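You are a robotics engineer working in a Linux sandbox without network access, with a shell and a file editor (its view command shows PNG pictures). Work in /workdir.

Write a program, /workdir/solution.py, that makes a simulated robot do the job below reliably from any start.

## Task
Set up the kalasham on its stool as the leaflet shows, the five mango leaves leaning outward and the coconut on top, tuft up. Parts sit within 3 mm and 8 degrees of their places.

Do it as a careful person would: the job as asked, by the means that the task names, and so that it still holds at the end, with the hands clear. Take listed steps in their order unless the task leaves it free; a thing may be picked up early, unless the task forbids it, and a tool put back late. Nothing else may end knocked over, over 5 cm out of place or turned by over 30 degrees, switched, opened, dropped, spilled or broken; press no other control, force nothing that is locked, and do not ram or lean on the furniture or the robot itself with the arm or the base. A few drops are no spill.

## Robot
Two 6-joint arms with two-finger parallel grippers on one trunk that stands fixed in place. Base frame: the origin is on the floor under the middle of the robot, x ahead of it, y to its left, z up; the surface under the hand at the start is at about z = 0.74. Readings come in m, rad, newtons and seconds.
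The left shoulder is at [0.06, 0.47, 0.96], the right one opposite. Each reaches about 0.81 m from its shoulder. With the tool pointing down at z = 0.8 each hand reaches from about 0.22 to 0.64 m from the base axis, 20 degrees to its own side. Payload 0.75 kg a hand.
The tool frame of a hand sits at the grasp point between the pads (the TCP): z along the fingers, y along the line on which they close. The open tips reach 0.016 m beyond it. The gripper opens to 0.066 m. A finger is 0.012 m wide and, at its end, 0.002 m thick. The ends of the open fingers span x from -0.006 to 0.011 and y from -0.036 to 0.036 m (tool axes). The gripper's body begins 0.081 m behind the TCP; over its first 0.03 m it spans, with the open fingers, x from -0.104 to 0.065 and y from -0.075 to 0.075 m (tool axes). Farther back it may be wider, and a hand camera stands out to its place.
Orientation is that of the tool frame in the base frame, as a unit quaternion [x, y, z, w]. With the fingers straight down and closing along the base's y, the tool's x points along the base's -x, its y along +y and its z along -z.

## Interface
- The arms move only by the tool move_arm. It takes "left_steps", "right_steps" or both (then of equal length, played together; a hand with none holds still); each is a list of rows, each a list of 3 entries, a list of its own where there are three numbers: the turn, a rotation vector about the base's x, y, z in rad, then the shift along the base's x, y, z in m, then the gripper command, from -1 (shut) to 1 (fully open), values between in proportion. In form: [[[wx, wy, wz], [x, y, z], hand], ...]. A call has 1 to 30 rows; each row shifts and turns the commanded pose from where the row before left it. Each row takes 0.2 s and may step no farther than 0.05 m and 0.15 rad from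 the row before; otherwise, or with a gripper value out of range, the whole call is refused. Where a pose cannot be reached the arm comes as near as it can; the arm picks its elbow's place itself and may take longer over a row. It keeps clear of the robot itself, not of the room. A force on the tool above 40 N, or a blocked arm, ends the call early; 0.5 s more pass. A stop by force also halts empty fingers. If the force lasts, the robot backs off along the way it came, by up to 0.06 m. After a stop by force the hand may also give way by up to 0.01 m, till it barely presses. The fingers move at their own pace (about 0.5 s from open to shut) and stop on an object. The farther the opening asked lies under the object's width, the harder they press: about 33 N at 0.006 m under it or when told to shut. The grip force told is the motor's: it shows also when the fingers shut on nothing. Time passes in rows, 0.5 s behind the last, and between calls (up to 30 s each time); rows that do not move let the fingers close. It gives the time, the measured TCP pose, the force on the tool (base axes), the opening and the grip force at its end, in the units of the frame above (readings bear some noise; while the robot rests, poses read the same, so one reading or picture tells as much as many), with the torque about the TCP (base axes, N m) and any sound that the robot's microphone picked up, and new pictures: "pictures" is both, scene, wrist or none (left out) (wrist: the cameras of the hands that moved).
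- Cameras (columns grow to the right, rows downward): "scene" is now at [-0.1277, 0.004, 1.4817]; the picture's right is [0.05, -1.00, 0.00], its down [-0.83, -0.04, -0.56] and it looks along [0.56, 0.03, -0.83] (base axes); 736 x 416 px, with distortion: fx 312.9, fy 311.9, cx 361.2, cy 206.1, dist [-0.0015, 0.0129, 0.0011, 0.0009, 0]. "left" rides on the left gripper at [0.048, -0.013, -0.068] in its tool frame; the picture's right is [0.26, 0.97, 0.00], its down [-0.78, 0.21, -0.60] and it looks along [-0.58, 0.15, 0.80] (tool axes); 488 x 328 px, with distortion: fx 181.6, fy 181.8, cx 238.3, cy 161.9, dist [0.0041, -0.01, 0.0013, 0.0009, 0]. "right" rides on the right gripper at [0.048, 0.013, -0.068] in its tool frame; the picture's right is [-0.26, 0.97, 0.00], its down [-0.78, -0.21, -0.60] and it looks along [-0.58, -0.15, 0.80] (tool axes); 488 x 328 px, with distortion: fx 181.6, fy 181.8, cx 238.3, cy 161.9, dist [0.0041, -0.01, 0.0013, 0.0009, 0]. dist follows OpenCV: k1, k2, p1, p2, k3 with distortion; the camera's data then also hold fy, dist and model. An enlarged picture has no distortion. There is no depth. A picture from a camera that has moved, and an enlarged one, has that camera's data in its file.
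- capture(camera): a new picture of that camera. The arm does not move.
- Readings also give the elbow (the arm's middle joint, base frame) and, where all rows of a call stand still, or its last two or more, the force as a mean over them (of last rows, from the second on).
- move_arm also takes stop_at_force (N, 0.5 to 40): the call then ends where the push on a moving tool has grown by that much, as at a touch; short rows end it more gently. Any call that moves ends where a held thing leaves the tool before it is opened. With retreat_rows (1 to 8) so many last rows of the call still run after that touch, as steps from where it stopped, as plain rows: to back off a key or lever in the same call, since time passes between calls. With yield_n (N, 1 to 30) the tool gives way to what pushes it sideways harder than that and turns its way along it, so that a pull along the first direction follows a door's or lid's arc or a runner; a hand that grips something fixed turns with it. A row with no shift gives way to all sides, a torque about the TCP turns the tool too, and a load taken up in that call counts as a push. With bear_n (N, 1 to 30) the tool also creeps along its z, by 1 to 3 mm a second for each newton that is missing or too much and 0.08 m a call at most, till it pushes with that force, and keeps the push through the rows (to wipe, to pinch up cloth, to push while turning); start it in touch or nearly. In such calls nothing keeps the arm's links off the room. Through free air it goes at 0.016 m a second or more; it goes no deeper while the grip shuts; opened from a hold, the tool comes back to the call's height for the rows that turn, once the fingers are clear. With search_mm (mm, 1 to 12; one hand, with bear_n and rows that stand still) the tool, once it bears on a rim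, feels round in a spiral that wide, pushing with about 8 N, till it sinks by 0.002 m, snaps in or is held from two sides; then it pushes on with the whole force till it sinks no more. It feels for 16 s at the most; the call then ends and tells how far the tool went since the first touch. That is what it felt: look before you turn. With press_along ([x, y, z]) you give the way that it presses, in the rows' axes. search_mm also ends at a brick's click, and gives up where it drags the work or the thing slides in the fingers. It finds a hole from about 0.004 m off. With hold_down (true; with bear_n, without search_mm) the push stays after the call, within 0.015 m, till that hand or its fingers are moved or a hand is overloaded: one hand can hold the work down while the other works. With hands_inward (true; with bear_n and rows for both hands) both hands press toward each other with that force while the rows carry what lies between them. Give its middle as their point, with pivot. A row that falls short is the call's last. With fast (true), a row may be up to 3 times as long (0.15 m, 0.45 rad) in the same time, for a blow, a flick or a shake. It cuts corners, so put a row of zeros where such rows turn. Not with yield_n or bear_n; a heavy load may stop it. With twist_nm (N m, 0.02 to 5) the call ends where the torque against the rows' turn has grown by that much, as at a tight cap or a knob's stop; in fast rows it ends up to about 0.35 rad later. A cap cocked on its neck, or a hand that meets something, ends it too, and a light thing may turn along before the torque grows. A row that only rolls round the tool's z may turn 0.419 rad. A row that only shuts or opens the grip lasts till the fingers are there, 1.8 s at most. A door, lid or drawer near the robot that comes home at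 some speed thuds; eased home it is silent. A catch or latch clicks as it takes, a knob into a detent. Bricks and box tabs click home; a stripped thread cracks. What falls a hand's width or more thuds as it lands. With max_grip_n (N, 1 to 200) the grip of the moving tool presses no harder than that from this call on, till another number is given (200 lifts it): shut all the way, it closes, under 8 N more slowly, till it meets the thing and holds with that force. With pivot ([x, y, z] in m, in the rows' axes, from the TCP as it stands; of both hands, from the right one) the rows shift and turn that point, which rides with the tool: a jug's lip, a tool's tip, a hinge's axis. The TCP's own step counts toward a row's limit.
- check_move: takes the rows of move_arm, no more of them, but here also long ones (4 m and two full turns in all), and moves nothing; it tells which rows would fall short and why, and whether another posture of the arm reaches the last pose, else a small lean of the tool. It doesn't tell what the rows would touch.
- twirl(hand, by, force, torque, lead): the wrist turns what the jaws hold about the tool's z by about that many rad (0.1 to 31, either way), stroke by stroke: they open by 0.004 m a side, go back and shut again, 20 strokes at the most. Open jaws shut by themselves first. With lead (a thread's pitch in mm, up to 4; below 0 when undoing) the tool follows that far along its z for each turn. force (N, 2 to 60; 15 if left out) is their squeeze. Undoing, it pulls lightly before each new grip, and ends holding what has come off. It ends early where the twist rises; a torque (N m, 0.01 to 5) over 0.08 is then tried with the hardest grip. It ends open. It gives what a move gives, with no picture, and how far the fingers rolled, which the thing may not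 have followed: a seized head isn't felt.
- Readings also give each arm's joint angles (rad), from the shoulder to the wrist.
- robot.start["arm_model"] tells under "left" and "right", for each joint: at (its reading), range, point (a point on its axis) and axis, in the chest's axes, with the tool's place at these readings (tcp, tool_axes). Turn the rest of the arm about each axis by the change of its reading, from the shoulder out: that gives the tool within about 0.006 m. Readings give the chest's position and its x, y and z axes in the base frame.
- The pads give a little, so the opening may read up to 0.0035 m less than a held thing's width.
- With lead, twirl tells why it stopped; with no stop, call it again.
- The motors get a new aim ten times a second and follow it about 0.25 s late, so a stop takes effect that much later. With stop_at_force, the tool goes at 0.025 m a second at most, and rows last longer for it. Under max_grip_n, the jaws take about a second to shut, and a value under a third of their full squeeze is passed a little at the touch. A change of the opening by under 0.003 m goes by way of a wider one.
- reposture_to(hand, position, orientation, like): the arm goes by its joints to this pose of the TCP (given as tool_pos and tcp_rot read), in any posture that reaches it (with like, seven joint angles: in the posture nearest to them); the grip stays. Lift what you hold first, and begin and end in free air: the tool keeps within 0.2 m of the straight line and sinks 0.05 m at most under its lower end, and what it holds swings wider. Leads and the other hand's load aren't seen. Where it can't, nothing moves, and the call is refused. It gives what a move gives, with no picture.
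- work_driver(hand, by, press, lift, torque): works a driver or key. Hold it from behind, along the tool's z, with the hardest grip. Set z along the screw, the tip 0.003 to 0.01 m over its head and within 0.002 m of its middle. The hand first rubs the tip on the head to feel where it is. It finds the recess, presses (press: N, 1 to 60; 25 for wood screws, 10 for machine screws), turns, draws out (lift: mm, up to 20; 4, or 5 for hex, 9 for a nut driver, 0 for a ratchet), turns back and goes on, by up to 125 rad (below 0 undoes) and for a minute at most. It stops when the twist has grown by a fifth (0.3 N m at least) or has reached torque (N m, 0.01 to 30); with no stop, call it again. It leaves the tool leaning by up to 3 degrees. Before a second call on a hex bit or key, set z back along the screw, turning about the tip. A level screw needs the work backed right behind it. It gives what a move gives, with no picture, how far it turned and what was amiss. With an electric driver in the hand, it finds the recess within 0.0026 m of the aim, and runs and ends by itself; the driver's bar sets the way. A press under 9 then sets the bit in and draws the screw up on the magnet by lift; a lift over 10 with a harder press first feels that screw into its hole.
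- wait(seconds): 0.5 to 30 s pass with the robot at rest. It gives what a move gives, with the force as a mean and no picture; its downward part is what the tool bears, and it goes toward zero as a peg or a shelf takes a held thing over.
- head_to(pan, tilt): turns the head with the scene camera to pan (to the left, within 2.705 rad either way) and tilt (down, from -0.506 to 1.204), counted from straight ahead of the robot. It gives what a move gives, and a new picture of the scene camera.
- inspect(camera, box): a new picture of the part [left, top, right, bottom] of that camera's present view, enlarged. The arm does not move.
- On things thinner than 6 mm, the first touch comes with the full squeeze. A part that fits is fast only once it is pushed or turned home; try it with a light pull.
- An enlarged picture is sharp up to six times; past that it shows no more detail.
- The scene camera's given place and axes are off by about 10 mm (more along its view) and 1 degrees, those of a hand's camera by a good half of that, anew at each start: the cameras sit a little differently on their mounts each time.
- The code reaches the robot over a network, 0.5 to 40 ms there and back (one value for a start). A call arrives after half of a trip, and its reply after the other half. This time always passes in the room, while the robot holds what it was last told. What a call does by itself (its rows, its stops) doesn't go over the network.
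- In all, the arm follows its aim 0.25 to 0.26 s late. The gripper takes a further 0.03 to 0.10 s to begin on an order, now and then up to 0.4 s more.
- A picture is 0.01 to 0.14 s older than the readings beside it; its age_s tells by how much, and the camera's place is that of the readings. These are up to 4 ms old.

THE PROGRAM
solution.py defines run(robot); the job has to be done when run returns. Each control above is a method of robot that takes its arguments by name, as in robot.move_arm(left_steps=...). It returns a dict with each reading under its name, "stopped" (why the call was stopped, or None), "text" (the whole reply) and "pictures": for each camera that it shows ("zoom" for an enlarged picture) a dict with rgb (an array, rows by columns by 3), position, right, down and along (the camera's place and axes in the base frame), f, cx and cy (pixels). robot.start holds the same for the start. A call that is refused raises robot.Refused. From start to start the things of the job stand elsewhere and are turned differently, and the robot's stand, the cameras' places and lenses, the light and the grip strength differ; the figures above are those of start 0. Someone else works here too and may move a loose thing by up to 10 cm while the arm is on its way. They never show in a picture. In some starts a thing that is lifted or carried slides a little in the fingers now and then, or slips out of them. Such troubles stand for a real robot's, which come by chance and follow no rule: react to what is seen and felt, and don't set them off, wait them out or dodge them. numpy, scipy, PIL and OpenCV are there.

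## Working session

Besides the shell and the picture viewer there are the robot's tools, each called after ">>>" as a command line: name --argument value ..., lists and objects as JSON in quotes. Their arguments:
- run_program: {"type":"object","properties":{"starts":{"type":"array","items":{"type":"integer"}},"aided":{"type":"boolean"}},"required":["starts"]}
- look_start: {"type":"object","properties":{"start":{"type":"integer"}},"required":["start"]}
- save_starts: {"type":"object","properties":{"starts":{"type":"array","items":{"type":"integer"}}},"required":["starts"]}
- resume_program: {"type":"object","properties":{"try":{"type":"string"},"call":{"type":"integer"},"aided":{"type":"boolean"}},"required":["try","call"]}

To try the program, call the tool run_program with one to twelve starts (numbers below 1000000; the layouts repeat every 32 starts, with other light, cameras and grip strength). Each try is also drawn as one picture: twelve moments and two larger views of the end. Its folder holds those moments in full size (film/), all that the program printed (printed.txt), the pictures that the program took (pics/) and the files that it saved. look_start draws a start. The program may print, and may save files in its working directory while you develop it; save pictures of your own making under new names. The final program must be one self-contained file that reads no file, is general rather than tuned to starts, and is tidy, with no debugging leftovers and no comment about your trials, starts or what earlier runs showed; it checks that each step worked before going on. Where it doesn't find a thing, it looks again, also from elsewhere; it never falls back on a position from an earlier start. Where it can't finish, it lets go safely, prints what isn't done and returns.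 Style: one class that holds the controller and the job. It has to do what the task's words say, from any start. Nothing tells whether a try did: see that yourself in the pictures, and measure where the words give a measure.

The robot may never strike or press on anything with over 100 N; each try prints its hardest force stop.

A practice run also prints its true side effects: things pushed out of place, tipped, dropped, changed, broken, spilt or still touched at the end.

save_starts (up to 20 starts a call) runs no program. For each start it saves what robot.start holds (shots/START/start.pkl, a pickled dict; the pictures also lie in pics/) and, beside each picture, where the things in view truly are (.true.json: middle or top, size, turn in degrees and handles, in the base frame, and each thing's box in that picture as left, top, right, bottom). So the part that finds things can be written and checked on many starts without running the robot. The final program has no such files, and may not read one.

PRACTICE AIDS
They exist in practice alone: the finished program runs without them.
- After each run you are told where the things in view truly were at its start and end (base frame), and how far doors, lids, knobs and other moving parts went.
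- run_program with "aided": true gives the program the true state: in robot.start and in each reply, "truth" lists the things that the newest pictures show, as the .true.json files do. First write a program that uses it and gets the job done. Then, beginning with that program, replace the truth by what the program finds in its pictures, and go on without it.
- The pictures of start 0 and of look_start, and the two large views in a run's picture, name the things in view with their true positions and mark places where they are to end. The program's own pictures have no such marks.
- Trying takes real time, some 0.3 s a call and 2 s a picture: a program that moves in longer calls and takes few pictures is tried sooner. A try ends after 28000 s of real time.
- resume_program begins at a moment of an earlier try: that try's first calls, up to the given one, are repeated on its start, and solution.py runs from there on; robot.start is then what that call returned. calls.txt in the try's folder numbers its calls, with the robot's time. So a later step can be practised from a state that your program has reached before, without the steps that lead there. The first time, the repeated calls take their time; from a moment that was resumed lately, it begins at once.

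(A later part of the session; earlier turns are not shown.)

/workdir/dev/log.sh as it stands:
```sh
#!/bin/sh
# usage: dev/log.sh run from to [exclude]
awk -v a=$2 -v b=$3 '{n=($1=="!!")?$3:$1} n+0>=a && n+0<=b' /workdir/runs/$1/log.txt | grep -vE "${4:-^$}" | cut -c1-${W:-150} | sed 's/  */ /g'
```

```bash
cd /workdir && cat src/c_solids*; ls start0 start0/pics; ls runs; ls runs/016_start39 | head -30
```

```text
# ---------------------------------------------------------------- solids
# A solid is a dict: "distance" (signed, from points in its frame), "edges" (what an eye at a given
# place sees of it: points, tangents and kinds), "skin" (points on it), "middle", "reach" and
# maybe "rough" (how far its outline strays).

PLAIN, GREEN, VEIN = 0, 1, 2
TABLE, FELT = 0.74, 0.749
EMPTY, WIDEST = 0.0004, 0.066
WORK_AREA = np.array([(x, y, z) for x in (0.19, 0.88) for y in (-0.58, 0.58) for z in (TABLE, 0.88)])


def box_distance(P, middle, half):
    d = np.abs(P - middle) - half
    return length(np.maximum(d, 0)) + np.minimum(np.maximum(np.maximum(d[..., 0], d[..., 1]), d[..., 2]), 0)


def box_skin(middle, half, pitch):
    grid = np.meshgrid(*[np.linspace(-h, h, int(2 * h / pitch) + 2) for h in half], indexing='ij')
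    P = np.stack(grid, -1).reshape(-1, 3)
    return P[(np.abs(P) > np.array(half) - 1e-9).any(1)] + middle


def resample(line, count):
    line = np.asarray(line, float)
    s = np.r_[0, np.cumsum(length(np.diff(line, axis=0)))]
    return np.column_stack([np.interp(np.linspace(0, s[-1], count), s, c) for c in line.T])


def stroke(line, count, kind=PLAIN):
    """Edge samples along a polyline, without its very ends."""
    P = resample(line, count + 1)
    return (P[1:] + P[:-1]) / 2, unit(P[1:] - P[:-1]), np.full(count, kind)


def circle(radius, z, count=48, middle=(0, 0, 0)):
    a = np.arange(count) * 2 * np.pi / count
    return radius * heading(a) + z * UP + middle, heading(a + np.pi / 2), np.full(count, PLAIN)


def joined(strokes):
    return tuple(np.concatenate(part) for part in zip(*strokes))


def solid(distance, edges, skin):
    middle = (skin.min(0) + skin.max(0)) / 2
    sparse = skin[np.unique(np.rint(skin / (9 * MM)) @ [1e6, 1e3, 1], return_index=True)[1]]
    return dict(distance=distance, edges=edges, skin=skin, sparse=sparse, middle=middle, reach=length(skin - middle).max(),
                corners=box_skin(middle, skin.max(0) - middle, 9.0))


def lathe(outline, creases, flanks):
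    """A turned solid from its closed (r, z) outline, its sharp circles and its smooth outer flanks."""
    outline = np.array(outline, float)
    cell, low = 0.25 * MM, outline[:, 1].min() - 20 * MM
    size = ((outline.max(0) + 20 * MM - [0, low]) / cell).astype(int)
    mask = np.zeros(size[::-1], np.uint8)
    cv2.fillPoly(mask, [np.round((outline - [0, low]) / cell * 16).astype(np.int32)], 1, shift=4)
    table = (distance_transform_edt(1 - mask) - distance_transform_edt(mask) + mask) * cell

    def distance(P):
        at = np.stack([np.hypot(P[..., 0], P[..., 1]), P[..., 2] - low], -1) / cell
        inside = np.clip(at, 0, size - 1)
        i = np.rint(inside).astype(int)
        return table[i[..., 1], i[..., 0]] + length(at - inside) * cell * 0.7

    fixed = [circle(r, z) for r, z in creases]
    sides = [stroke(np.array(line, float), count)[:2] for line, count in flanks]

    def edges(eye):
        found = list(fixed)
        for P, T in sides:
            (r, z), (tr, tz) = P.T, T.T
            c = (r - tr * (z - eye[2]) / np.where(np.abs(tz) < 1e-6, 1e-6, tz)) / max(np.hypot(*eye[:2]), 1e-6)
            for sign in (-1, 1):
                out = heading(bearing(eye) + sign * np.arccos(np.clip(c, -1, 1)))
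                points = r[:, None] * out + z[:, None] * UP
                normal = tz[:, None] * out - tr[:, None] * UP
                keep = np.abs(c) < 0.985
                found.append((points[keep], unit(np.cross(normal, points - eye))[keep], np.full(keep.sum(), PLAIN)))
        return joined(found)

    ring = resample(np.vstack([outline, outline[:1]]), int(length(np.diff(outline, axis=0)).sum() / (5 * MM)) + 2)
    skin = np.vstack([circle(r, z, int(r * 2 * np.pi / (5 * MM)) + 1)[0] for r, z in ring])
    return solid(distance, edges, skin)


def smooth(points, count=40):
    """A rounded curve through a few (r, z) points."""
    points = np.array(points, float)
    s = np.r_[0, np.cumsum(length(np.diff(points, axis=0)))]
    return CubicSpline(s, points)(np.linspace(0, s[-1], count))


def rectangle(half_x, half_y, z, counts, x=0.0):
    corners = np.array([[-1, -1], [1, -1], [1, 1], [-1, 1], [-1, -1]]) * [half_x, half_y] + [x, 0]
    return [stroke([[*a, z], [*b, z]], counts[i % 2]) for i, (a, b) in enumerate(zip(corners, corners[1:]))]


def make_collar(flange=52.5, under=16.0, deck=19.0, cup=(29.7, 26.4, 24.0), bore=(20.1, 14.0), spigot=22.6,
                at=44.45, half=(4.5, 7.2), top=33.0):
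    outline = [(bore[0], 0), (spigot, 0), (spigot, under), (flange, under), (flange, deck), (cup[0], deck),
               (cup[0], cup[2]), (cup[1], cup[2]), bore]
    body = lathe(np.array(outline) * MM,
                 np.array([(flange, under), (flange, deck), (cup[0], cup[2]), (cup[1], cup[2]), (bore[0], 0),
                           (spigot, 0)]) * MM, [])
    turns = [rot(UP * k * 72 * DEG) for k in range(5)]
    middle, size = np.array([at, 0, (deck + top) / 2]) * MM, np.array([*half, (top - deck) / 2]) * MM
    lines = rectangle(*half, top, (4, 6), at)
    lines += [stroke([(at + i * half[0], j * half[1], deck + 1), (at + i * half[0], j * half[1], top - 1)], 5)
              for i in (-1, 1) for j in (-1, 1)]
    P, T, kind = joined(lines)
    sockets = [(P @ R.T * MM, T @ R.T, kind) for R in turns]

    def distance(P):
        a = wrap(np.arctan2(P[..., 1], P[..., 0]), 72 * DEG)
        r = np.hypot(P[..., 0], P[..., 1])
        folded = np.stack([r * np.cos(a), r * np.sin(a), P[..., 2]], -1)
        return np.minimum(body['distance'](P), box_distance(folded, middle, size))

    skin = np.vstack([body['skin']] + [box_skin(middle, size, 5 * MM) @ R.T for R in turns])
    return solid(distance, lambda eye: joined([body['edges'](eye)] + sockets), skin)


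def make_leaf(stem=(1.45, 4.1, 24.8), span=92.8, lean=(29.5, 44.7, 57.6), fold=(0.11, 0.45), vein=0.8,
              widths=(5.5, 9.45, 12.2, 15.75, 17.3, 16.1, 12.9, 7.9, 1.0)):
    """The stem stands on the origin along z; the blade leans toward x, its rims folded up a little."""
    s = np.linspace(0, 1, 161)
    tilt = np.polyval(np.polyfit([0, 0.5, 1], lean, 2), s) * DEG
    along = np.column_stack([np.sin(tilt), 0 * s, np.cos(tilt)])
    outward = np.cross(EY, along)
    spine = (stem[2] * UP + np.vstack([[0, 0, 0], np.cumsum(along[1:] + along[:-1], 0) * span / 320])) * MM
    half = PchipInterpolator([0, 0.06, 0.125, 0.25, 0.4, 0.55, 0.7, 0.85, 1], widths)(s) * MM
    size = np.array([stem[0], stem[1], stem[2] / 2]) * MM
    grid = np.stack(np.meshgrid(*[np.arange(-40, 130) * MM] * 2, indexing='ij'), -1)
    nearest = cKDTree(spine[:, ::2]).query(grid)[1]

    def surface(i, y):
        return spine[i] + y[:, None] * EY - fold[0] * np.abs(y)[:, None] * outward[i]

    def distance(P):
        cell = np.clip(P[..., ::2] / MM + 40.5, 0, 169).astype(int)
        i = nearest[cell[..., 0], cell[..., 1]]
        d, y = P - spine[i], np.abs(P[..., 1])
        beside = np.maximum(y - half[i], np.abs((d * along[i]).sum(-1)) - 1.2 * MM)
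        above = np.abs((d * outward[i]).sum(-1) + fold[0] * np.minimum(y, half[i])) - 0.9 * MM
        blade = np.hypot(np.maximum(above, 0), np.maximum(beside, 0)) + np.minimum(np.maximum(above, beside), 0)
        return np.minimum(blade, box_distance(P, size[2] * UP, size))

    def edges(eye):
        found = []
        i = np.arange(0, 161, 5)
        for side in (1, -1):
            rim = surface(i, side * half[i])
            normal = outward[i] + side * fold[0] * EY
            facing = np.sign(((rim - eye) * normal).sum(1))
            flank = np.sign((rim - eye) @ EY * side)
            P, T, kind = stroke(rim + (facing * flank)[:, None] * normal * fold[1] * MM, 30, GREEN)
            found.append((P, T * (side * np.interp(np.linspace(0, 160, 30), i, facing))[:, None], kind))
        P, T, kind = stroke(spine[8:140] - vein * MM * outward[8:140], 16, VEIN)
        seen = (unit(eye - P) * np.cross(T, EY)).sum(1) > 0.25
        found.append((P[seen], T[seen], kind[seen]))
        near = np.sign(eye[:2] + 1e-9)
        for corner in (near * [1, -1], near * [-1, 1]):
            found.append(stroke([[*(corner * size[:2]), 3 * MM], [*(corner * size[:2]), 2 * size[2] - MM]], 14))
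        foot = near[0] * np.sign(eye[2] + 1e-9) * size[0] * 0.5
        found.append(stroke([[foot, -size[1] * 0.7, 0], [foot, size[1] * 0.7, 0]], 4))
        return joined(found)

    rows = [(i, y) for i in range(0, 161, 5) for y in np.linspace(-half[i], half[i], int(half[i] / (1.5 * MM)) + 2)]
    blade = surface(*[np.array(column) for column in zip(*rows)])
    stalk = box_skin(size[2] * UP, size, 4 * MM)
    return dict(solid(distance, edges, np.vstack([blade, stalk])), spine=spine, along=along, half=half, blade=blade,
                stalk=stalk)


def make_ring(outer=35.0, inner=30.0, half=11.0, bevel=1.2):
    """The origin is in its middle."""
    outline = [(inner, -half), (outer - bevel, -half), (outer, bevel - half), (outer, half - bevel), (outer - bevel, half),
               (inner, half)]
    creases = [(inner, -half), (inner, half), (outer, bevel - half), (outer, half - bevel)]
    return lathe(np.array(outline) * MM, np.array(creases) * MM, [(np.array([(outer, 2 - half), (outer, half - 2)]) * MM, 6)])


def make_pot(foot=(26.0, 4.0), belly=(32.2, 39.8, 47.7, 49.9, 45.8, 36.9, 30.1), neck=(27.5, 27.5), lip=34.2,
             mouth=(31.05, 24.5, 91.7), top=99.0):
    side = smooth(np.column_stack([belly + neck, (5, 14, 28, 43, 58, 69, 75, 81, 89)]))
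    outline = np.vstack([[(0, 0), (foot[0], 0), foot], side, [(lip, top), (mouth[0], top), mouth[1:], (mouth[1], 78),
                                                               (44, 50), (40, 22), (24, 5), (0, 5)]])
    return lathe(outline * MM, np.array([(lip, top), (mouth[0], top), mouth[1:]]) * MM, [(side * MM, 44)])


def make_marigold(radius=43.8, tube=8.0):
    """The origin is in its middle."""
    a = np.linspace(-np.pi, np.pi, 61)
    shape = lathe(np.column_stack([radius + tube * np.cos(a), tube * np.sin(a)]) * MM, [], [])

    def edges(eye):
        P, T, kind = circle(radius * MM, 0, 60)
        out = unit(np.cross(T, P - eye)) * tube * MM
        return joined([(P + out, T, kind), (P - out, T, kind)])

    return dict(shape, edges=edges, rough=0.9 * MM)


def make_coconut(body=(12.4, 24.4, 35.1, 40.9, 40.8, 35.3, 27.6, 17.6), tuft=(14.6, 14.0, 14.2, 13.4), top=136.0):
    side = smooth(np.column_stack([body + tuft, (0, 8, 21, 38, 53, 68, 81, 93, 103, 113, 123, top - 3)]), 60)
    outline = np.vstack([[(0, 0)], side, [(tuft[-1] - 4, top), (0, top)]])
    return lathe(outline * MM, np.array([(tuft[-1] - 4, top)]) * MM, [(side * MM, 60)])


def make_block(half, middle=(0, 0, 0), pitch=6 * MM):
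    half, middle = np.array(half) * MM, np.array(middle) * MM
    lines = []
    for axis in range(3):
        for signs in ([1, 1], [1, -1], [-1, 1], [-1, -1]):
            ends = [middle + half * np.insert(signs, axis, end) for end in (-1, 1)]
            lines.append(stroke(ends, int(min(2 * half[axis] / pitch, 60)) + 1))
    lines = joined(lines)
    return solid(lambda P: box_distance(P, middle, half), lambda eye: lines, box_skin(middle, half, pitch))


def make_stool(side=144.0, slab=19.5, recess=35.6, depth=6.0):
    """The origin is in the middle of its top."""
    top = make_block((side / 2, side / 2, slab / 2), (0, 0, -slab / 2))
    whole = make_block((side / 2, side / 2, 15), (0, 0, -15))
    lines = joined([top['edges'](None), circle(recess * MM, 0), circle(recess * MM, -depth * MM)])

    def distance(P):
        hollow = np.minimum(recess * MM - length(P[..., :2]), P[..., 2] + depth * MM)
        return np.maximum(whole['distance'](P), hollow)

    return solid(distance, lambda eye: lines, whole['skin'])


# The gripper's parts in the tool's frame, in mm. A finger's y counts from its pad.
FINGER = np.array([(x, y, z) for xs, ys, z in (((-3, 9), (0, 2), 16), ((-29, 35), (2, 25), -52), ((-30, 33), (2, 27), -81))
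                   for x in xs for y in ys]) * MM
FINGER_FACES = np.unique(ConvexHull(FINGER).equations.round(6), axis=0)
HOUSING = np.array([((0, 0, -94), (24, 76, 13)), ((48, 0, -78), (17, 23, 13)), ((-65, 0, -124), (39, 24, 24)),
                    ((0, 0, -163), (34, 32, 58))]) * MM


def finger_distance(P, opening):
    P = np.stack([P[..., 0], np.abs(P[..., 1]) - opening / 2, P[..., 2]], -1)
    return (P @ FINGER_FACES[:, :3].T + FINGER_FACES[:, 3]).max(-1)


@cache
def finger_skin():
    """Points on a finger, close together at its tip."""
    rows = []
    for z in 16 * MM - 97 * MM * np.linspace(0, 1, 17) ** 1.7:
        corners = np.column_stack([np.interp(-z, -FINGER[::4, 2], FINGER[k::4, axis]) for k in (0, 1, 3, 2, 0)
                                   for axis in range(3)]).reshape(5, 3)
        rows += [np.linspace(a, b, int(length(b - a) / (5 * MM - z / 10)) + 1, endpoint=False)
                 for a, b in zip(corners, corners[1:])]
    return np.vstack(rows)


def make_fingers(opening):
    skin = finger_skin() + EY * opening / 2
    return dict(solid(lambda P: finger_distance(P, opening), None, np.vstack([skin, skin * [1, -1, 1]])), halo=2 * MM)


@cache
def make_housing():
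    return dict(solid(lambda P: np.min([box_distance(P, *box) for box in HOUSING], 0), None,
                      np.vstack([box_skin(*box, 15 * MM) for box in HOUSING])), halo=5 * MM)


@cache
def gripper_probes(size=16):
    """Bunches of points on the shut gripper, how each bunch moves as it opens, and the room each point should have."""
    def bunches(P):
        if len(P) <= size:
            return [np.resize(P, (size, 3))]
        P = P[np.argsort(P[:, np.ptp(P, axis=0).argmax()], kind='stable')]
        return bunches(P[:len(P) // 2]) + bunches(P[len(P) // 2:])

    finger = np.array(bunches(finger_skin()))
    housing = np.vstack([bunches(box_skin(*box, 18 * MM)) for box in HOUSING])
    margin = np.interp(-finger[..., 2], [-16 * MM, 0, 70 * MM], [0, 0.7 * MM, 6 * MM])
    return (np.vstack([finger, finger * [1, -1, 1], housing]),
            np.repeat([EY / 2, -EY / 2, 0 * EY], [len(finger), len(finger), len(housing)], 0),
            np.vstack([margin, margin, np.full(housing.shape[:2], 9 * MM)]))


def gripper_room(T, opening, things, cap=14 * MM):
    """For each tool frame, the room that the gripper has beyond what it should have, up to cap."""
    P, moves, margin = gripper_probes()
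    apart = np.multiply.outer(np.broadcast_to(opening, len(T)), moves)
    middles = P.mean(1)
    extent = (length(P - middles[:, None]) + margin).max(1)
    at_middles = room(carry(T, middles + apart), things, cap + extent.max())
    free = np.minimum(at_middles.min(1) - margin.mean(1)[at_middles.argmin(1)], cap)
    i, j = np.nonzero((at_middles - extent < free[:, None]) & (free[:, None] > -6 * MM))
    closer = room(carry(T[i], P[j] + apart[i, j][:, None]), things, cap + margin.max()) - margin[j]
    np.minimum.at(free, i, closer.min(1))
    return free


def make_limb(a, b, radius=36 * MM):
    def distance(P):
        share = np.clip((P - a) @ (b - a) / length(b - a) ** 2, 0, 1)
        return length(P - a - share[..., None] * (b - a)) - radius

    corners = box_skin(0, np.full(3, radius), 1)
    return dict(solid(distance, None, np.vstack([a + corners, b + corners])), halo=5 * MM)


def make_shapes():
    return dict(
        ring=make_ring(), pot=make_pot(), marigold=make_marigold(), collar=make_collar(), leaf=make_leaf(),
        coconut=make_coconut(), stool=make_stool(),
        table=make_block((500, 620, 50), (275, 0, -59), 0.5), wall=make_block((1000, 50, 900), (0, -652, 0), 0.5),
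        board=make_block((160, 390, 4.5), (0, 0, -4.5), 12 * MM), rack=make_block((15, 122, 8.5), (20, -260, 8.5)),
        stand=make_ring(34.0, 26.0, 9.0), leaflet=dict(make_block((3, 210, 149), (3, 0, 149), 12 * MM), page=True),
        trunk=make_block((150, 600, 440), (0, 0, 440), 0.5))


def room(P, things, cap=30 * MM):
    """Distance from each point to the nearest of the things (solid, frame); farther than cap counts as cap."""
    flat = P.reshape(-1, 3)
    columns, out = np.ascontiguousarray(flat.T), np.full(len(flat), cap)
    least, most = columns.min(1, initial=9), columns.max(1, initial=-9)
    for shape, T in things:
        corners = carry(T, shape['corners'])
        low, high = corners.min(0) - cap, corners.max(0) + cap
        if (low > most).any() or (high < least).any():
            continue
        near = np.flatnonzero(((columns > low[:, None]) & (columns < high[:, None])).all(0))
        if len(near):
            out[near] = np.minimum(out[near], shape['distance']((flat.take(near, 0) - T[:3, 3]) @ T[:3, :3]))
    return out.reshape(P.shape[:-1])


def lowered(shape, T, way, things, start=25 * MM):
    """The frame moved along a downward way, from a little above, until the solid rests on one of the things."""
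    P = carry(T, shape['skin'])
    P = P[P[:, 2] < P[:, 2].min() + 25 * MM]
    way = way / max(-way[2], 0.3)
    steps = np.arange(-start, 2 * start, 3 * MM)
    gaps = room(P[::len(P) // 200 + 1] + steps[:, None, None] * way, things, 6 * MM).min(1)
    free = np.flatnonzero((gaps[:-1] > 0) & (gaps[1:] <= 0))
    if not len(free):
        return T
    i = free[np.abs(steps[free]).argmin()]
    return shifted(T, (steps[i] + 3 * MM * gaps[i] / (gaps[i] - gaps[i + 1])) * way)


start0:
pics

start0/pics:
000_left.json
000_left.png
000_right.json
000_right.png
000_scene.json
000_scene.png
001_start0
004_start0
005_start0
006_start0
006_start22
006_start25
007_start3
008_start0
008_start22
009_start32
009_start33
009_start34
009_start35
009_start36
009_start37
009_start38
009_start39
009_start40
009_start41
009_start42
009_start43
010_start32
010_start33
011_start34
011_start39
012_start32
012_start37
012_start39
012_start41
013_start32
013_start37
013_start39
013_start41
014_start32
014_start37
014_start39
014_start41
015_start32
015_start34
015_start37
015_start39
015_start41
015_start44
016_start32
016_start34
016_start37
016_start39
016_start41
016_start44
calls.txt
film
film.png
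fits
log.pkl
log.txt
pics
printed.txt
snap
solution.py
```

```bash
cd /workdir && cat src/f_find*; dev/log.sh 016_start39 455 640 'settle|grip'
```

```text
# ---------------------------------------------------------------- finding things

# Hue (degrees: middle and half range) and least saturation, where the table counts as white.
COLOURS = dict(felt=(-11, 11, 0.35), leaf=(128, 72, 0.17), pot=(15, 11, 0.28), collar=(40, 13, 0.42),
               ring=(29, 24, 0.42), marigold=(38, 19, 0.6), coconut=(36, 15, 0.3))
# How things may lie: tilt about their y, then roll about the level line ahead (degrees), and turns to try.
RESTS = dict(ring=[(0, 0, 1), (90, 0, 8)], pot=[(0, 0, 1), (53, 0, 12), (100, 0, 12)], marigold=[(0, 0, 1)],
             collar=[(0, 0, 1), (22, 0, 6), (180, 0, 1)], coconut=[(0, 0, 1), (108, 0, 24)],
             leaf=[(54.6, roll, 30) for roll in (0, 24, -24, 46, -46, 75, -75, 180)])
SLOTS = frame(p=[(0.02, -0.16 - 0.05 * slot, 0.002) for slot in range(5)])
LEAST_WORTH = dict(pot=0.38, coconut=0.38, collar=0.38, marigold=0.38, ring=0.38, leaf=0.42)


def table_white(view, board):
    """The colour of the bare table in a view, or None if little of it shows."""
    height, width = view['rgb'].shape[:2]
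    uv = np.column_stack(combinations(np.arange(0, width, 6), np.arange(0, height, 6)))
    x, y, _ = into(board, on_plane(view, uv, TABLE)).T
    rgb = view['rgb'][uv[:, 1], uv[:, 0]].astype(float)
    bare = (np.maximum(np.abs(x) - 0.17, np.abs(y) - 0.4) > 0) & (np.abs(x) < 0.23) & (np.abs(y) < 0.5)
    bare &= (rgb.min(1) > 0.5 * rgb.max(1)) & (rgb.min(1) > 45) & (rgb.max(1) < 250)
    return np.median(rgb[bare] / rgb[bare, 1:2], 0) if bare.sum() > 40 else None


def likeness(view, kind):
    """How well each pixel's colour suits a kind of thing, from 0 to 1."""
    if kind in view:
        return view[kind]
    if 'hsv' not in view:
        rgb = cv2.GaussianBlur(view['rgb'], (0, 0), 0.8) / np.float32(view['white'])
        view['hsv'] = cv2.split(cv2.cvtColor(rgb, cv2.COLOR_RGB2HSV))
    (hue, saturation, value), (middle, half, least) = view['hsv'], COLOURS[kind]
    view[kind] = (np.clip((half - np.abs(wrap(hue - middle, 360))) / (0.4 * half) + 0.5, 0, 1)
                  * np.clip((saturation - least) / 0.12 + 0.5, 0, 1) * np.clip(value / 14 - 0.6, 0, 1)).astype(np.float32)
    return view[kind]


def silhouette(uv, shape, pitch):
    """A mask of the given shape that covers skin points, which lie so many pixels apart."""
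    reach = max(int(round(0.75 * pitch)), 1)
    mask = np.zeros(np.add(shape, 4 * reach), np.uint8)
    at = np.rint(uv).astype(int) + 2 * reach
    at = at[((at >= 0) & (at < mask.shape[::-1])).all(1)]
    mask[at[:, 1], at[:, 0]] = 1
    mask = cv2.morphologyEx(mask, cv2.MORPH_CLOSE, np.ones((2 * reach + 1,) * 2, np.uint8))
    return mask[2 * reach:-2 * reach, 2 * reach:-2 * reach]


def cover(view, things):
    """The pixels that the things take up."""
    mask = np.zeros(view['rgb'].shape[:2], np.uint8)
    for shape, T in things:
        P = carry(T, shape['skin'])
        depth = into(view['T'], P)[:, 2]
        P = P[depth > 0.02]
        if len(P) and (shape['edges'] is None or shape['reach'] > 0.1):
            cv2.fillConvexPoly(mask, cv2.convexHull(np.clip(project(view, P), -9999, 9999).astype(np.int32)), 1)
        elif len(P):
            mask |= silhouette(project(view, P), mask.shape, min(5 * MM * view['f'] / depth[depth > 0.02].min(), 30))
    return mask


def guess_board(view):
    """The board's frame, in the middle of its top, from its red felt; or None."""
    x, y = np.meshgrid(np.arange(0.1, 0.9, 2 * MM), np.arange(-0.65, 0.65, 2 * MM))
    felt = sample(likeness(view, 'felt'), project(view, np.stack([x, y, FELT + 0 * x], -1))) > 0.5
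    felt = cv2.morphologyEx(felt.astype(np.uint8), cv2.MORPH_OPEN, np.ones((5, 5), np.uint8)).astype(np.float32)
    best = (0.0, None)
    for yaw in np.arange(-30, 30.1, 1.5) * DEG:
        u, v = np.meshgrid(*[np.arange(-half, half + 1) * 2 * MM for half in (175, 215)])
        local = np.stack([u, v, 0 * u], -1) @ spin(2, yaw)
        inside = (np.abs(local[..., :2]) < [0.16, 0.39]).all(-1)
        score = cv2.filter2D(felt, -1, (inside / inside.sum()).astype(np.float32), borderType=cv2.BORDER_CONSTANT)
        i = np.unravel_index(score.argmax(), score.shape)
        if score[i] > best[0]:
            best = (score[i], frame(spin(2, yaw), (x[i], y[i], FELT)))
    return best[1] if best[0] > 0.4 else None


def guess_leaflet(view, board):
    """The frame of the leaflet's page, in the middle of its lower edge, from the lines between its steps."""
    light = tones(view)[..., 2]
    lines = np.clip(cv2.morphologyEx(light, cv2.MORPH_BLACKHAT, np.ones((5, 5), np.uint8)), 0, 0.12)
    lines = lines * (np.abs(tones(view)[..., 0]) < 0.25) * (light > np.percentile(light, 45))
    lines -= cv2.GaussianBlur(lines, (0, 0), 14)
    grid = np.vstack([np.linspace((0, y, 10), (0, y, 188), 16) for y in (-202, -67.5, 67.5, 202)]
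                     + [np.linspace((0, -202, z), (0, 202, z), 32) for z in (10, 100, 188)]) * MM
    best = np.array([0.22, 0, 0])
    for blur, spans in ((4, (0.08, 0.2, 18 * DEG)), (1.5, (0.008, 0.012, 2 * DEG))):
        x, y, yaw = combinations(*[b + np.linspace(-1, 1, n) * s for b, s, n in zip(best, spans, (33, 41, 25))])
        T = board @ frame(spin(2, yaw) @ spin(1, 27 * DEG), np.column_stack([x, y, 0 * x + TABLE - FELT]))
        score = sample(cv2.GaussianBlur(lines, (0, 0), blur), project(view, carry(T[::2], grid))).mean(1)
        i = 2 * score.argmax()
        best = np.array([x[i], y[i], yaw[i]])
    return T[i]


def rest_turns(kind):
    turns = []
    for tilt, roll, count in RESTS[kind]:
        turns += list(spin(2, np.arange(count) * 2 * np.pi / count) @ spin(0, roll * DEG) @ spin(1, tilt * DEG))
    return turns


def patches(view, kind, shape, known, board):
    """Unexplained patches of a kind's colour on the table, largest first; the colour map; what isn't hidden."""
    size = view['rgb'].shape[:2]
    stays = [thing for thing in known if thing[0] is shape or kind != 'leaf' or 'page' in thing[0]]
    taken = cv2.dilate(cover(view, stays), np.ones((3, 3), np.uint8))
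    if kind != 'leaf':
        rim = np.vstack([line[0] for line in rectangle(0.16, 0.39, -4 * MM, (400, 400))])
        rim = carry(board, rim)[into(view['T'], carry(board, rim))[:, 2] > 0.05]
        for uv, depth in zip(project(view, rim), into(view['T'], rim)[:, 2]):
            cv2.circle(taken, np.clip(uv, -999, 9999).astype(int).tolist(), int(3.5 * MM * view['f'] / depth) + 1, 1, -1)
    uv = np.stack(np.meshgrid(np.arange(0, size[1], 4), np.arange(0, size[0], 4)), -1)
    x, y, _ = into(board, on_plane(view, uv, TABLE).reshape(-1, 3)).T
    inside = ((x > -0.222) & (x < 0.6) & (np.abs(y) < 0.66)).reshape(uv.shape[:2]).astype(np.uint8)
    like = likeness(view, kind) * (1 - taken) * cv2.resize(inside, size[::-1], interpolation=cv2.INTER_NEAREST)
    shown = np.maximum(1 - (taken | cover(view, list(known) + view['blind'])), like).astype(np.float32)
    marks = cv2.morphologyEx((like > 0.4).astype(np.uint8), cv2.MORPH_OPEN, np.ones((2, 2), np.uint8))
    count, labels, boxes, middles = cv2.connectedComponentsWithStats(cv2.dilate(marks, np.ones((11, 11), np.uint8)))
    areas, found = np.bincount(labels[marks > 0], minlength=count), []
    for box, middle, area in zip(boxes[1:], middles[1:], areas[1:]):
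        spot = on_plane(view, middle, FELT + 0.3 * shape['reach'])
        scale = view['f'] / into(view['T'], spot)[2]
        if (np.abs(into(board, spot)[:2]) < [0.45, 0.61]).all() and area > ((7 if kind == 'leaf' else 20) * MM * scale) ** 2:
            found.append(dict(box=box, middle=middle, spot=spot, scale=scale, area=area / scale ** 2))
    return sorted(found, key=lambda patch: -patch['area']), like, shown


def guesses(view, kind, shape, patch, like, shown):
    """Frames at which a solid on the table would best fill a patch of its colour, with their scores."""
    box, scale, found = patch['box'], patch['scale'], []
    k = min(1 / (1.5 * MM * scale), 1.0)
    half = int((shape['reach'] * 1.15 + 10 * MM) * scale * k)
    size = (int(box[2] * k) + 2 * half + 1, int(box[3] * k) + 2 * half + 1)
    place = np.column_stack([k * np.eye(2), half - k * box[:2]])
    like, shown = (cv2.warpAffine(image, place, size) for image in (like, shown))
    for R in rest_turns(kind):
        P = (shape.get('blade', shape['skin']) - shape['middle']) @ R.T
        mask = silhouette((project(view, P + patch['spot']) - patch['middle']) * k + half, (2 * half + 1,) * 2,
                          4 * MM * scale * k)
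        band = cv2.dilate(mask, np.ones((9, 9), np.uint8)) - mask
        hit, spill, area = (cv2.matchTemplate(image, template.astype(np.float32), cv2.TM_CCORR)
                            for image, template in ((like, mask), (like, band), (shown, mask)))
        score = hit / (0.75 * area + 0.25 * mask.sum() + spill + 30)
        row, column = np.unravel_index(score.argmax(), score.shape)
        height = FELT - ((shape['skin'] - shape['middle']) @ R[2]).min()
        T = frame(R, on_plane(view, box[:2] + np.array([column, row]) / k, height) - R @ shape['middle'])
        stem = 0.75 + 0.25 * shade(view, 'ring', carry(T, shape['stalk'])) if 'stalk' in shape else 1
        found.append((score[row, column] * stem, T))
    return found


def shade(view, kind, P):
    """How well the colour at the points suits a kind of thing, on average."""
    return sample(likeness(view, kind), project(view, P)[None]).mean() if len(P) > 5 else 0.0


def fill(view, kind, shape, T):
    """The share of a solid's visible skin that has its colour."""
    P = carry(T, shape['blade'][::3] if 'blade' in shape else shape['sparse'])
    P = P[in_picture(view, project(view, P))]
    for other, at in before(view, shape, T, view['blind']):
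        P = P[~hidden(other, at, P, view['T'][:3, 3], -MM, 2 * MM)]
    return shade(view, kind, P)


def facing(view, shape, T):
    """How well a solid's colour shows in a view: 1, or less for a leaf that is seen edge on."""
    if 'spine' not in shape:
        return 1.0
    toward = unit(into(T, view['T'][:3, 3]) - shape['spine'])
    return np.clip(np.abs((toward * np.cross(EY, shape['along'])).sum(1)).mean() / 0.3 - 0.3, 0.05, 1)


def rated(kind, shape, result, views):
    """A fit with its "worth": how well the edges and the colour in the views agree with it."""
    T = result['T']
    weights = [count * facing(view, shape, T) for view, (_, count) in zip(views, result['per_view'])]
    colours = [fill(view, kind, shape, T) if kind in COLOURS else 1 for view in views]
    colour = np.average(colours + [0.7], weights=weights + [5])
    return dict(result, worth=result['match'] * np.sqrt(colour) * min(result['count'] / 40, 1))


def best_turn(shape, T, turns, views):
    """The best fit among turns of a solid about its axis."""
    spread = doubt(0.7 * MM, DEG) + np.outer(*[np.r_[0, 0, 0, T[:3, 2]]] * 2) * 3 * DEG
    return max((fit([(shape, T @ frame(spin(2, a * DEG)), spread)], views, False)[0][0] for a in turns),
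               key=lambda result: result['match'])


def distinct(shape, candidates, count):
    """The best guesses that differ from each other."""
    picked = []
    for score, T in sorted(candidates, key=lambda item: -item[0]):
        if score < 0.2 or len(picked) == count or (picked and score < 0.65 * picked[0][0]):
            break
        apart = [gap(T @ frame(p=shape['middle']), other @ frame(p=shape['middle'])) for _, other in picked]
        if all(far > 15 * MM or turn > 20 * DEG for far, turn in apart):
            picked.append((score, T))
    return [T for _, T in picked]


def likeliest(views, kind, shape, frames, surfaces):
    """The best fit, set down on the surfaces, from guesses made in the first view; or None."""
    results = []
    for T in frames:
        # A leaf stands upright only in a slot of the rack.
        ground = surfaces[:2] if kind == 'leaf' and T[2, 2] > 0.97 else surfaces
        ray = unit(carry(T, shape['middle']) - views[0]['T'][:3, 3])
        T = lowered(shape, T, ray, ground)
        for spread in (doubt(2.5 * MM, 7 * DEG), doubt(1.5 * MM, 3 * DEG)):
            (result,), moved = fit([(shape, T, spread)], views, spread[0, 0] > 2 * MM or len(views) > 1)
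            T = lowered(shape, result['T'], ray, ground) if len(views) == 1 else result['T']
        if kind == 'collar':
            result = best_turn(shape, T, np.arange(0, 72, 9), moved)
            T = result['T']
        result = rated(kind, shape, dict(result, T=T), moved)
        floating = abs(lowered(shape, T, -UP, ground)[2, 3] - T[2, 3])
        usual = kind == 'leaf' or abs(T[2, 2]) > 0.85
        results.append(dict(result, worth=result['worth'] * (1 if usual else 0.92) * np.interp(floating / MM, [4, 12], [1, 0.85])))
        if results[-1]['worth'] > 0.68 and kind != 'leaf':
            break
    return max(results, key=lambda result: result['worth'], default=None)


def find(views, kind, shape, count, known, ground, board, near=None, former=()):
    """Fits of up to so many things of a kind, sought in the first view and checked in all.

    With near, only within a hand's width of that place; former frames of such things are tried too."""
    view, found, tried = views[0], [], []
    while len(found) < count:
        things = list(known) + [(shape, result['T']) for result in found]
        spots, like, shown = patches(view, kind, shape, things, board)
        spots = [patch for patch in spots if all(length(patch['spot'] - spot) > 10 * MM for spot in tried)]
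        if near is not None:
            spots = sorted([patch for patch in spots if length(patch['spot'] - near) < 0.14],
                           key=lambda patch: length(patch['spot'] - near) - np.sqrt(patch['area']))
        spots = spots[:1 if kind == 'leaf' else 8]
        if not spots:
            break
        tried += [patch['spot'] for patch in spots]
        candidates = [guess for patch in spots for guess in guesses(view, kind, shape, patch, like, shown)]
        frames = [T for T in former if kind != 'leaf' or length(carry(T, shape['middle']) - spots[0]['spot']) < 0.04]
        if kind == 'leaf':
            frames += [T for T in board @ SLOTS if shade(dict(view, leaf=like), kind, carry(T, shape['blade'])) > 0.5]
        else:
            frames += distinct(shape, [guess for guess in candidates if guess[1][2, 2] > 0.99], 1)
        frames += distinct(shape, [guess for guess in candidates if kind == 'leaf' or guess[1][2, 2] < 0.99], 4)
        result = likeliest([dict(each, blind=each['blind'] + things) for each in views], kind, shape, frames, ground)
        if result is not None and result['worth'] > LEAST_WORTH[kind] * (0.3 if kind == 'leaf' and len(views) == 1 else 1):
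            found.append(result)
    return found


 457 987s fit leaf5 0.80 0.00/0 0.86/85 moved 1.5mm 1.3° err[-1 1 -2] tilt 2/3
 457 987s fit collar 0.72 0.77/117 0.79/258 moved 0.4mm 0.5° err[0 1 2] tilt 1/0
 460 990s fit leaf5 0.79 0.00/0 0.86/86 moved 0.2mm 0.4° err[-2 0 -1] tilt 1/1
 460 990s fit collar 0.73 0.76/113 0.80/255 moved 0.1mm 0.1° err[0 2 2] tilt 1/0
 463 994s fit leaf5 0.72 0.00/0 0.80/73 moved 1.1mm 0.8° err[-3 0 -3] tilt 1/1
 463 994s fit collar 0.73 0.79/106 0.78/257 moved 0.5mm 0.1° err[-1 1 2] tilt 1/0
 463 994s misfit leaf5 [-1.3 -1.1 0.2] 1.0°
 467 999s fit leaf5 0.61 0.00/0 0.69/83 moved 3.4mm 3.0° err[-1 1 0] tilt 3/4
 467 999s fit collar 0.73 0.79/91 0.80/257 moved 0.1mm 0.1° err[-1 1 2] tilt 1/0
 467 999s misfit leaf5 [-0.2 -0.5 -0.8] 3.3°
 467 999s SEATED leaf5
 467 999s review
 470 1010s fit stool 0.66 0.66/138 moved 0.0mm 0.0° err[-2 0 1] tilt 0/0
 473 1019s fit pot 0.66 0.85/34 0.77/69 moved 0.4mm 0.7° err[0 0 0] tilt 1/0
 473 1019s misfit pot [-0.1 -1.3 0.2] 1.0°
 473 1019s fit marigold 0.74 0.72/54 0.83/71 moved 0.6mm 0.5° err[0 1 0] tilt 1/1
 473 1019s misfit marigold [-0.1 0.6 0.1] 1.1°
 473 1019s fit collar 0.67 0.73/326 0.71/263 moved 1.0mm 0.7° err[0 0 1] tilt 1/0
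 473 1019s misfit collar [ 0.6 -0.1 0.6] 0.6°
 473 1019s fit leaf3 0.70 0.77/86 0.79/11 moved 1.4mm 1.0° err[-1 0 -1] tilt 1/4
 473 1019s misfit leaf3 [ 2.3 1. -2.3] 1.9°
 473 1019s fit leaf1 0.73 0.83/81 0.85/25 moved 2.5mm 0.4° err[-1 1 0] tilt 5/5
 473 1019s misfit leaf1 [ 0.7 -0.8 0. ] 5.5°
 473 1019s fit leaf2 0.73 0.87/54 0.75/65 moved 0.4mm 0.4° err[ 1 -1 -2] tilt 3/4
 473 1019s misfit leaf2 [ 1. -0.5 -1.2] 3.3°
 473 1019s fit leaf4 0.63 0.66/42 0.74/58 moved 1.0mm 0.7° err[-1 3 -2] tilt 4/4
 473 1019s misfit leaf4 [-0.6 0.9 -0.3] 3.6°
 473 1019s fit leaf5 0.76 0.85/54 0.83/43 moved 0.4mm 0.4° err[0 1 0] tilt 3/4
 473 1019s misfit leaf5 [ 1. -0.7 0.2] 2.4°
 474 1028s reviewed ['ring', 'pot', 'marigold', 'collar', 'leaf1', 'leaf2', 'leaf4', 'leaf5']
 474 1028s approach left leaf3 w2 tip [28. -5. 61.] cost 0.4
 478 1036s fit leaf3 0.70 0.74/43 0.78/90 moved 1.1mm 2.5° err[-1 0 0] tilt 3/4
 487 1053s load leaf3 0.65 0.60/6 0.74/83 tries 1 shift [ 0.3 0. -0.8] turn [ 2. 1. -0.] w 2.6 err[-1 0 0] tilt 3/3
 487 1053s place left leaf3
 493 1066s fit leaf3 0.61 0.68/88 0.75/53 moved 1.3mm 1.6° err[-1 0 -1] tilt 1/1
 493 1066s fit collar 0.37 0.39/321 0.45/312 moved 2.8mm 0.2° err[ -3 -3 -12] tilt 1/19
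 493 1066s SETBACK Setback: the leaf and the collar cannot be made out together.
 499 1082s load leaf3 0.48 0.67/4 0.59/35 tries 9 shift [-0.2 0.4 -1.3] turn [ 2. 4. -2.] w 2.4 err[2 1 2] tilt 78/77
 499 1082s review
 500 1082s fit stool 0.68 0.68/138 moved 0.0mm 0.0° err[-2 0 1] tilt 0/0
 503 1092s fit pot 0.66 0.83/32 0.78/65 moved 0.5mm 0.9° err[0 0 1] tilt 2/0
 503 1092s misfit pot [ 0.8 -0.6 0.4] 1.8°
 503 1092s fit marigold 0.72 0.72/53 0.78/69 moved 0.4mm 0.6° err[ 0 1 -1] tilt 2/2
 503 1092s misfit marigold [-0.1 0.4 -0.4] 1.7°
 503 1092s fit collar 0.65 0.71/324 0.71/257 moved 1.4mm 0.1° err[0 1 1] tilt 1/0
 503 1092s misfit collar [1. 1.5 0.1] 2.1°
 503 1092s fit leaf1 0.72 0.80/88 0.82/33 moved 5.1mm 5.7° err[ 1 1 -2] tilt 4/5
 503 1092s misfit leaf1 [ 1.7 0.1 -0.6] 4.3°
 503 1092s fit leaf2 0.70 0.84/56 0.73/51 moved 2.5mm 0.4° err[ 0 -1 -1] tilt 3/4
 503 1092s misfit leaf2 [-0. -0.6 0.1] 3.3°
 503 1092s fit leaf4 0.63 0.80/45 0.78/10 moved 4.3mm 2.3° err[ 0 -1 -1] tilt 4/5
 503 1092s misfit leaf4 [0.4 0.6 0.4] 4.0°
 503 1092s fit leaf5 0.69 0.83/53 0.84/44 moved 1.4mm 2.2° err[ 0 1 -1] tilt 2/5
 503 1092s misfit leaf5 [ 1.5 -0.9 0.3] 2.3°
 504 1100s reviewed ['ring', 'pot', 'marigold', 'collar', 'leaf1', 'leaf2', 'leaf4', 'leaf5']
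 504 1100s place left leaf3
 510 1117s fit leaf3 0.61 0.75/87 0.74/72 moved 1.2mm 0.3° err[-2 1 1] tilt 1/3
 510 1117s fit collar 0.69 0.67/331 0.84/281 moved 0.7mm 0.3° err[-1 0 2] tilt 1/0
 515 1125s fit leaf3 0.61 0.72/87 0.78/72 moved 0.5mm 0.5° err[-2 1 1] tilt 2/3
 515 1125s fit collar 0.69 0.69/322 0.82/272 moved 0.6mm 0.1° err[-1 1 2] tilt 1/0
 519 1131s fit leaf3 0.62 0.71/87 0.80/72 moved 0.4mm 0.1° err[-2 0 2] tilt 1/2
 519 1131s fit collar 0.70 0.70/323 0.83/268 moved 0.3mm 0.2° err[-1 1 2] tilt 1/0
 522 1134s fit leaf3 0.70 0.78/69 0.85/54 moved 0.5mm 0.4° err[-2 1 1] tilt 1/1
 522 1134s fit collar 0.67 0.69/323 0.79/260 moved 1.3mm 0.1° err[-1 1 2] tilt 1/0
 522 1134s misfit leaf3 [-0.1 1.4 1.1] 1.7°
 526 1139s fit leaf3 0.70 0.77/89 0.83/60 moved 3.8mm 3.1° err[-3 0 1] tilt 2/4
 526 1139s fit collar 0.67 0.68/328 0.81/257 moved 0.5mm 0.1° err[-2 1 2] tilt 1/0
 526 1139s misfit leaf3 [-0.2 1.3 0.4] 3.7°
 526 1139s SEATED leaf3
 526 1139s review
 529 1151s fit stool 0.67 0.67/138 moved 0.1mm 0.0° err[-2 0 1] tilt 0/0
 532 1160s fit marigold 0.66 0.75/53 0.59/9 moved 0.3mm 0.6° err[ 0 1 -1] tilt 2/2
 532 1160s misfit marigold [-0.3 0.2 -0.5] 2.0°
 532 1160s fit collar 0.71 0.75/328 0.80/298 moved 0.4mm 0.5° err[-1 1 2] tilt 1/0
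 532 1160s misfit collar [-1.2 0.7 1.1] 3.1°
 532 1160s fit leaf1 0.80 0.85/86 0.93/56 moved 2.8mm 2.1° err[ 0 1 -2] tilt 4/5
 532 1160s misfit leaf1 [ 3.8 0.2 -2.7] 3.8°
 532 1160s fit leaf2 0.74 0.86/53 0.82/49 moved 0.3mm 0.5° err[ 0 -1 -1] tilt 3/4
 532 1160s misfit leaf2 [ 1.2 -0.1 -0.9] 2.9°
 532 1160s fit leaf4 0.77 0.79/44 0.84/74 moved 1.6mm 0.6° err[ 0 0 -1] tilt 4/5
 532 1160s misfit leaf4 [ 0.8 0.5 -0.4] 4.1°
 532 1160s fit leaf5 0.72 0.88/51 0.72/57 moved 1.9mm 2.4° err[ 1 1 -2] tilt 4/5
 532 1160s misfit leaf5 [ 1.9 -0. -1.2] 4.5°
 532 1160s fit leaf3 0.67 0.80/90 0.78/59 moved 1.3mm 1.1° err[-2 1 1] tilt 3/4
 532 1160s misfit leaf3 [-0. 1.4 0.2] 5.0°
 533 1169s reviewed ['ring', 'pot', 'marigold', 'collar', 'leaf2', 'leaf4', 'leaf5', 'leaf3']
 533 1169s approach right leaf1 w2 tip [27. 4. 60.] cost 0.4
 536 1174s fit leaf1 0.71 0.87/52 0.77/87 moved 1.6mm 0.8° err[-1 1 -1] tilt 5/5
 543 1185s load leaf1 0.60 0.61/43 0.74/54 tries 1 shift [ 0.4 0. -0. ] turn [-1. -2. 0.] w 2.4 err[0 1 0] tilt 7/6
 543 1185s place right leaf1
 548 1196s fit leaf1 0.65 0.79/76 0.63/55 moved 1.1mm 0.3° err[-1 0 1] tilt 2/3
 548 1196s fit collar 0.34 0.40/334 0.39/301 moved 1.8mm 0.5° err[ -4 2 -20] tilt 1/14
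 548 1196s SETBACK Setback: the leaf and the collar cannot be made out together.
 553 1208s load leaf1 0.63 0.62/42 0.77/54 tries 1 shift [ 1.2 -0.5 -1.4] turn [-0. -1. 0.] w 2.5 err[-1 2 1] tilt 49/49
 553 1208s review
 554 1208s fit stool 0.67 0.68/138 moved 0.1mm 0.0° err[-2 0 1] tilt 0/0
 558 1219s fit pot 0.62 0.78/32 0.72/48 moved 1.1mm 0.2° err[-1 0 1] tilt 2/0
 558 1219s misfit pot [-0. -0.2 0.7] 1.9°
 558 1219s fit marigold 0.65 0.74/54 0.68/60 moved 2.0mm 0.5° err[-1 1 -1] tilt 1/2
 558 1219s misfit marigold [-0.9 0.8 -0.7] 1.5°
 558 1219s fit collar 0.64 0.67/329 0.70/223 moved 1.9mm 0.4° err[-1 1 1] tilt 1/0
 558 1219s misfit collar [1.3 1.1 0.2] 5.5°
 558 1219s fit leaf2 0.35 0.53/55 0.32/40 moved 3.1mm 2.6° err[ 8 1 -1] tilt 3/5
 558 1219s fit leaf4 0.54 0.55/51 0.70/53 moved 4.3mm 5.3° err[ 0 12 0] tilt 2/6
 558 1219s misfit leaf4 [-3. 3. -1.8] 9.6°
 558 1219s fit leaf5 0.28 0.40/52 0.29/75 moved 5.7mm 1.9° err[-12 4 -2] tilt 4/5
 558 1219s fit leaf3 0.56 0.57/86 0.73/40 moved 9.3mm 5.9° err[-1 -1 -1] tilt 6/5
 558 1219s misfit leaf3 [ 2.5 -1.4 -1.4] 6.3°
 559 1234s reviewed ['ring', 'pot', 'marigold', 'collar']
 559 1234s place right leaf1
 565 1248s fit leaf1 0.67 0.80/78 0.64/46 moved 1.6mm 0.9° err[-1 0 0] tilt 0/0
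 565 1248s fit collar 0.52 0.66/338 0.52/332 moved 0.6mm 0.3° err[-1 1 2] tilt 1/0
 570 1255s fit leaf1 0.68 0.80/82 0.66/49 moved 0.5mm 0.2° err[-1 0 0] tilt 1/1
 570 1255s fit collar 0.52 0.67/333 0.50/331 moved 0.1mm 0.2° err[-1 1 2] tilt 1/0
 573 1259s fit leaf1 0.74 0.86/62 0.78/44 moved 0.2mm 0.7° err[-1 0 0] tilt 1/0
 573 1259s fit collar 0.52 0.65/337 0.52/328 moved 0.3mm 0.2° err[-1 1 2] tilt 1/0
 573 1259s misfit leaf1 [ 0.4 -1. 0.8] 1.5°
 577 1264s fit leaf1 0.67 0.78/90 0.73/43 moved 3.5mm 4.0° err[-2 1 0] tilt 4/4
 577 1264s fit collar 0.52 0.66/337 0.52/326 moved 0.4mm 0.1° err[-2 1 2] tilt 1/0
 577 1264s misfit leaf1 [ 0.3 -0.1 0.2] 3.9°
 577 1264s SEATED leaf1
 578 1270s approach left leaf3 w2 tip [ 8. -6. 37.] cost 0.1
 582 1278s fit leaf3 0.53 0.39/44 0.69/96 moved 3.9mm 8.4° err[-4 1 -2] tilt 12/15
 592 1297s load leaf3 0.19 0.74/8 0.20/74 tries 9 shift [-1.6 0.1 -4.4] turn [ 7. 25. 2.] w 0.0 err[ 14 -21 4] tilt 12/16
 595 1306s SETBACK Setback: the leaf is not in the hand as it should be.
 595 1306s review
 597 1312s fit stool 0.66 0.66/137 moved 0.1mm 0.0° err[-2 0 1] tilt 0/0
 601 1321s fit marigold 0.69 0.72/53 0.00/0 moved 1.1mm 0.6° err[-2 0 0] tilt 1/1
 601 1321s misfit marigold [-0.2 0.5 0. ] 0.9°
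 601 1321s fit collar 0.70 0.72/326 0.75/309 moved 1.7mm 0.3° err[-1 1 2] tilt 1/0
 601 1321s misfit collar [1.1 0. 1.1] 13.3°
 601 1321s fit leaf1 0.14 0.20/95 0.30/74 moved 2.0mm 1.9° err[-10 -11 0] tilt 4/5
 602 1330s reviewed ['ring', 'pot', 'marigold']
 602 1330s approach left collar w14 tip [-35. 26. 25.] cost 0.5
 605 1334s fit collar 0.45 0.49/342 0.49/330 moved 1.1mm 0.6° err[1 1 2] tilt 1/0
 605 1334s SETBACK Setback: the collar is not where it was.
 605 1334s review
 607 1340s fit stool 0.65 0.66/137 moved 0.0mm 0.0° err[-2 0 1] tilt 0/0
 610 1346s fit pot 0.70 0.83/36 0.76/120 moved 1.5mm 2.2° err[0 0 0] tilt 1/0
 610 1346s misfit pot [-1.3 -0.4 -0.5] 1.3°
 610 1346s fit marigold 0.69 0.66/53 0.82/62 moved 1.2mm 1.1° err[ 0 1 -1] tilt 1/0
 610 1346s misfit marigold [-0.8 1. 0.5] 0.7°
 611 1350s reviewed ['ring', 'pot', 'marigold']
 611 1350s approach left collar w14 tip [-35. 26. 25.] cost 0.5
 614 1355s fit collar 0.48 0.53/344 0.50/315 moved 0.9mm 0.5° err[0 1 3] tilt 1/0
 624 1378s SETBACK Setback: the fingers shut to 0 mm instead of 14.
 625 1381s END Not in place: collar, leaf1, leaf2, leaf3, leaf4, leaf5, coconut.
 625 1381s cpu 236.08141996499998
```

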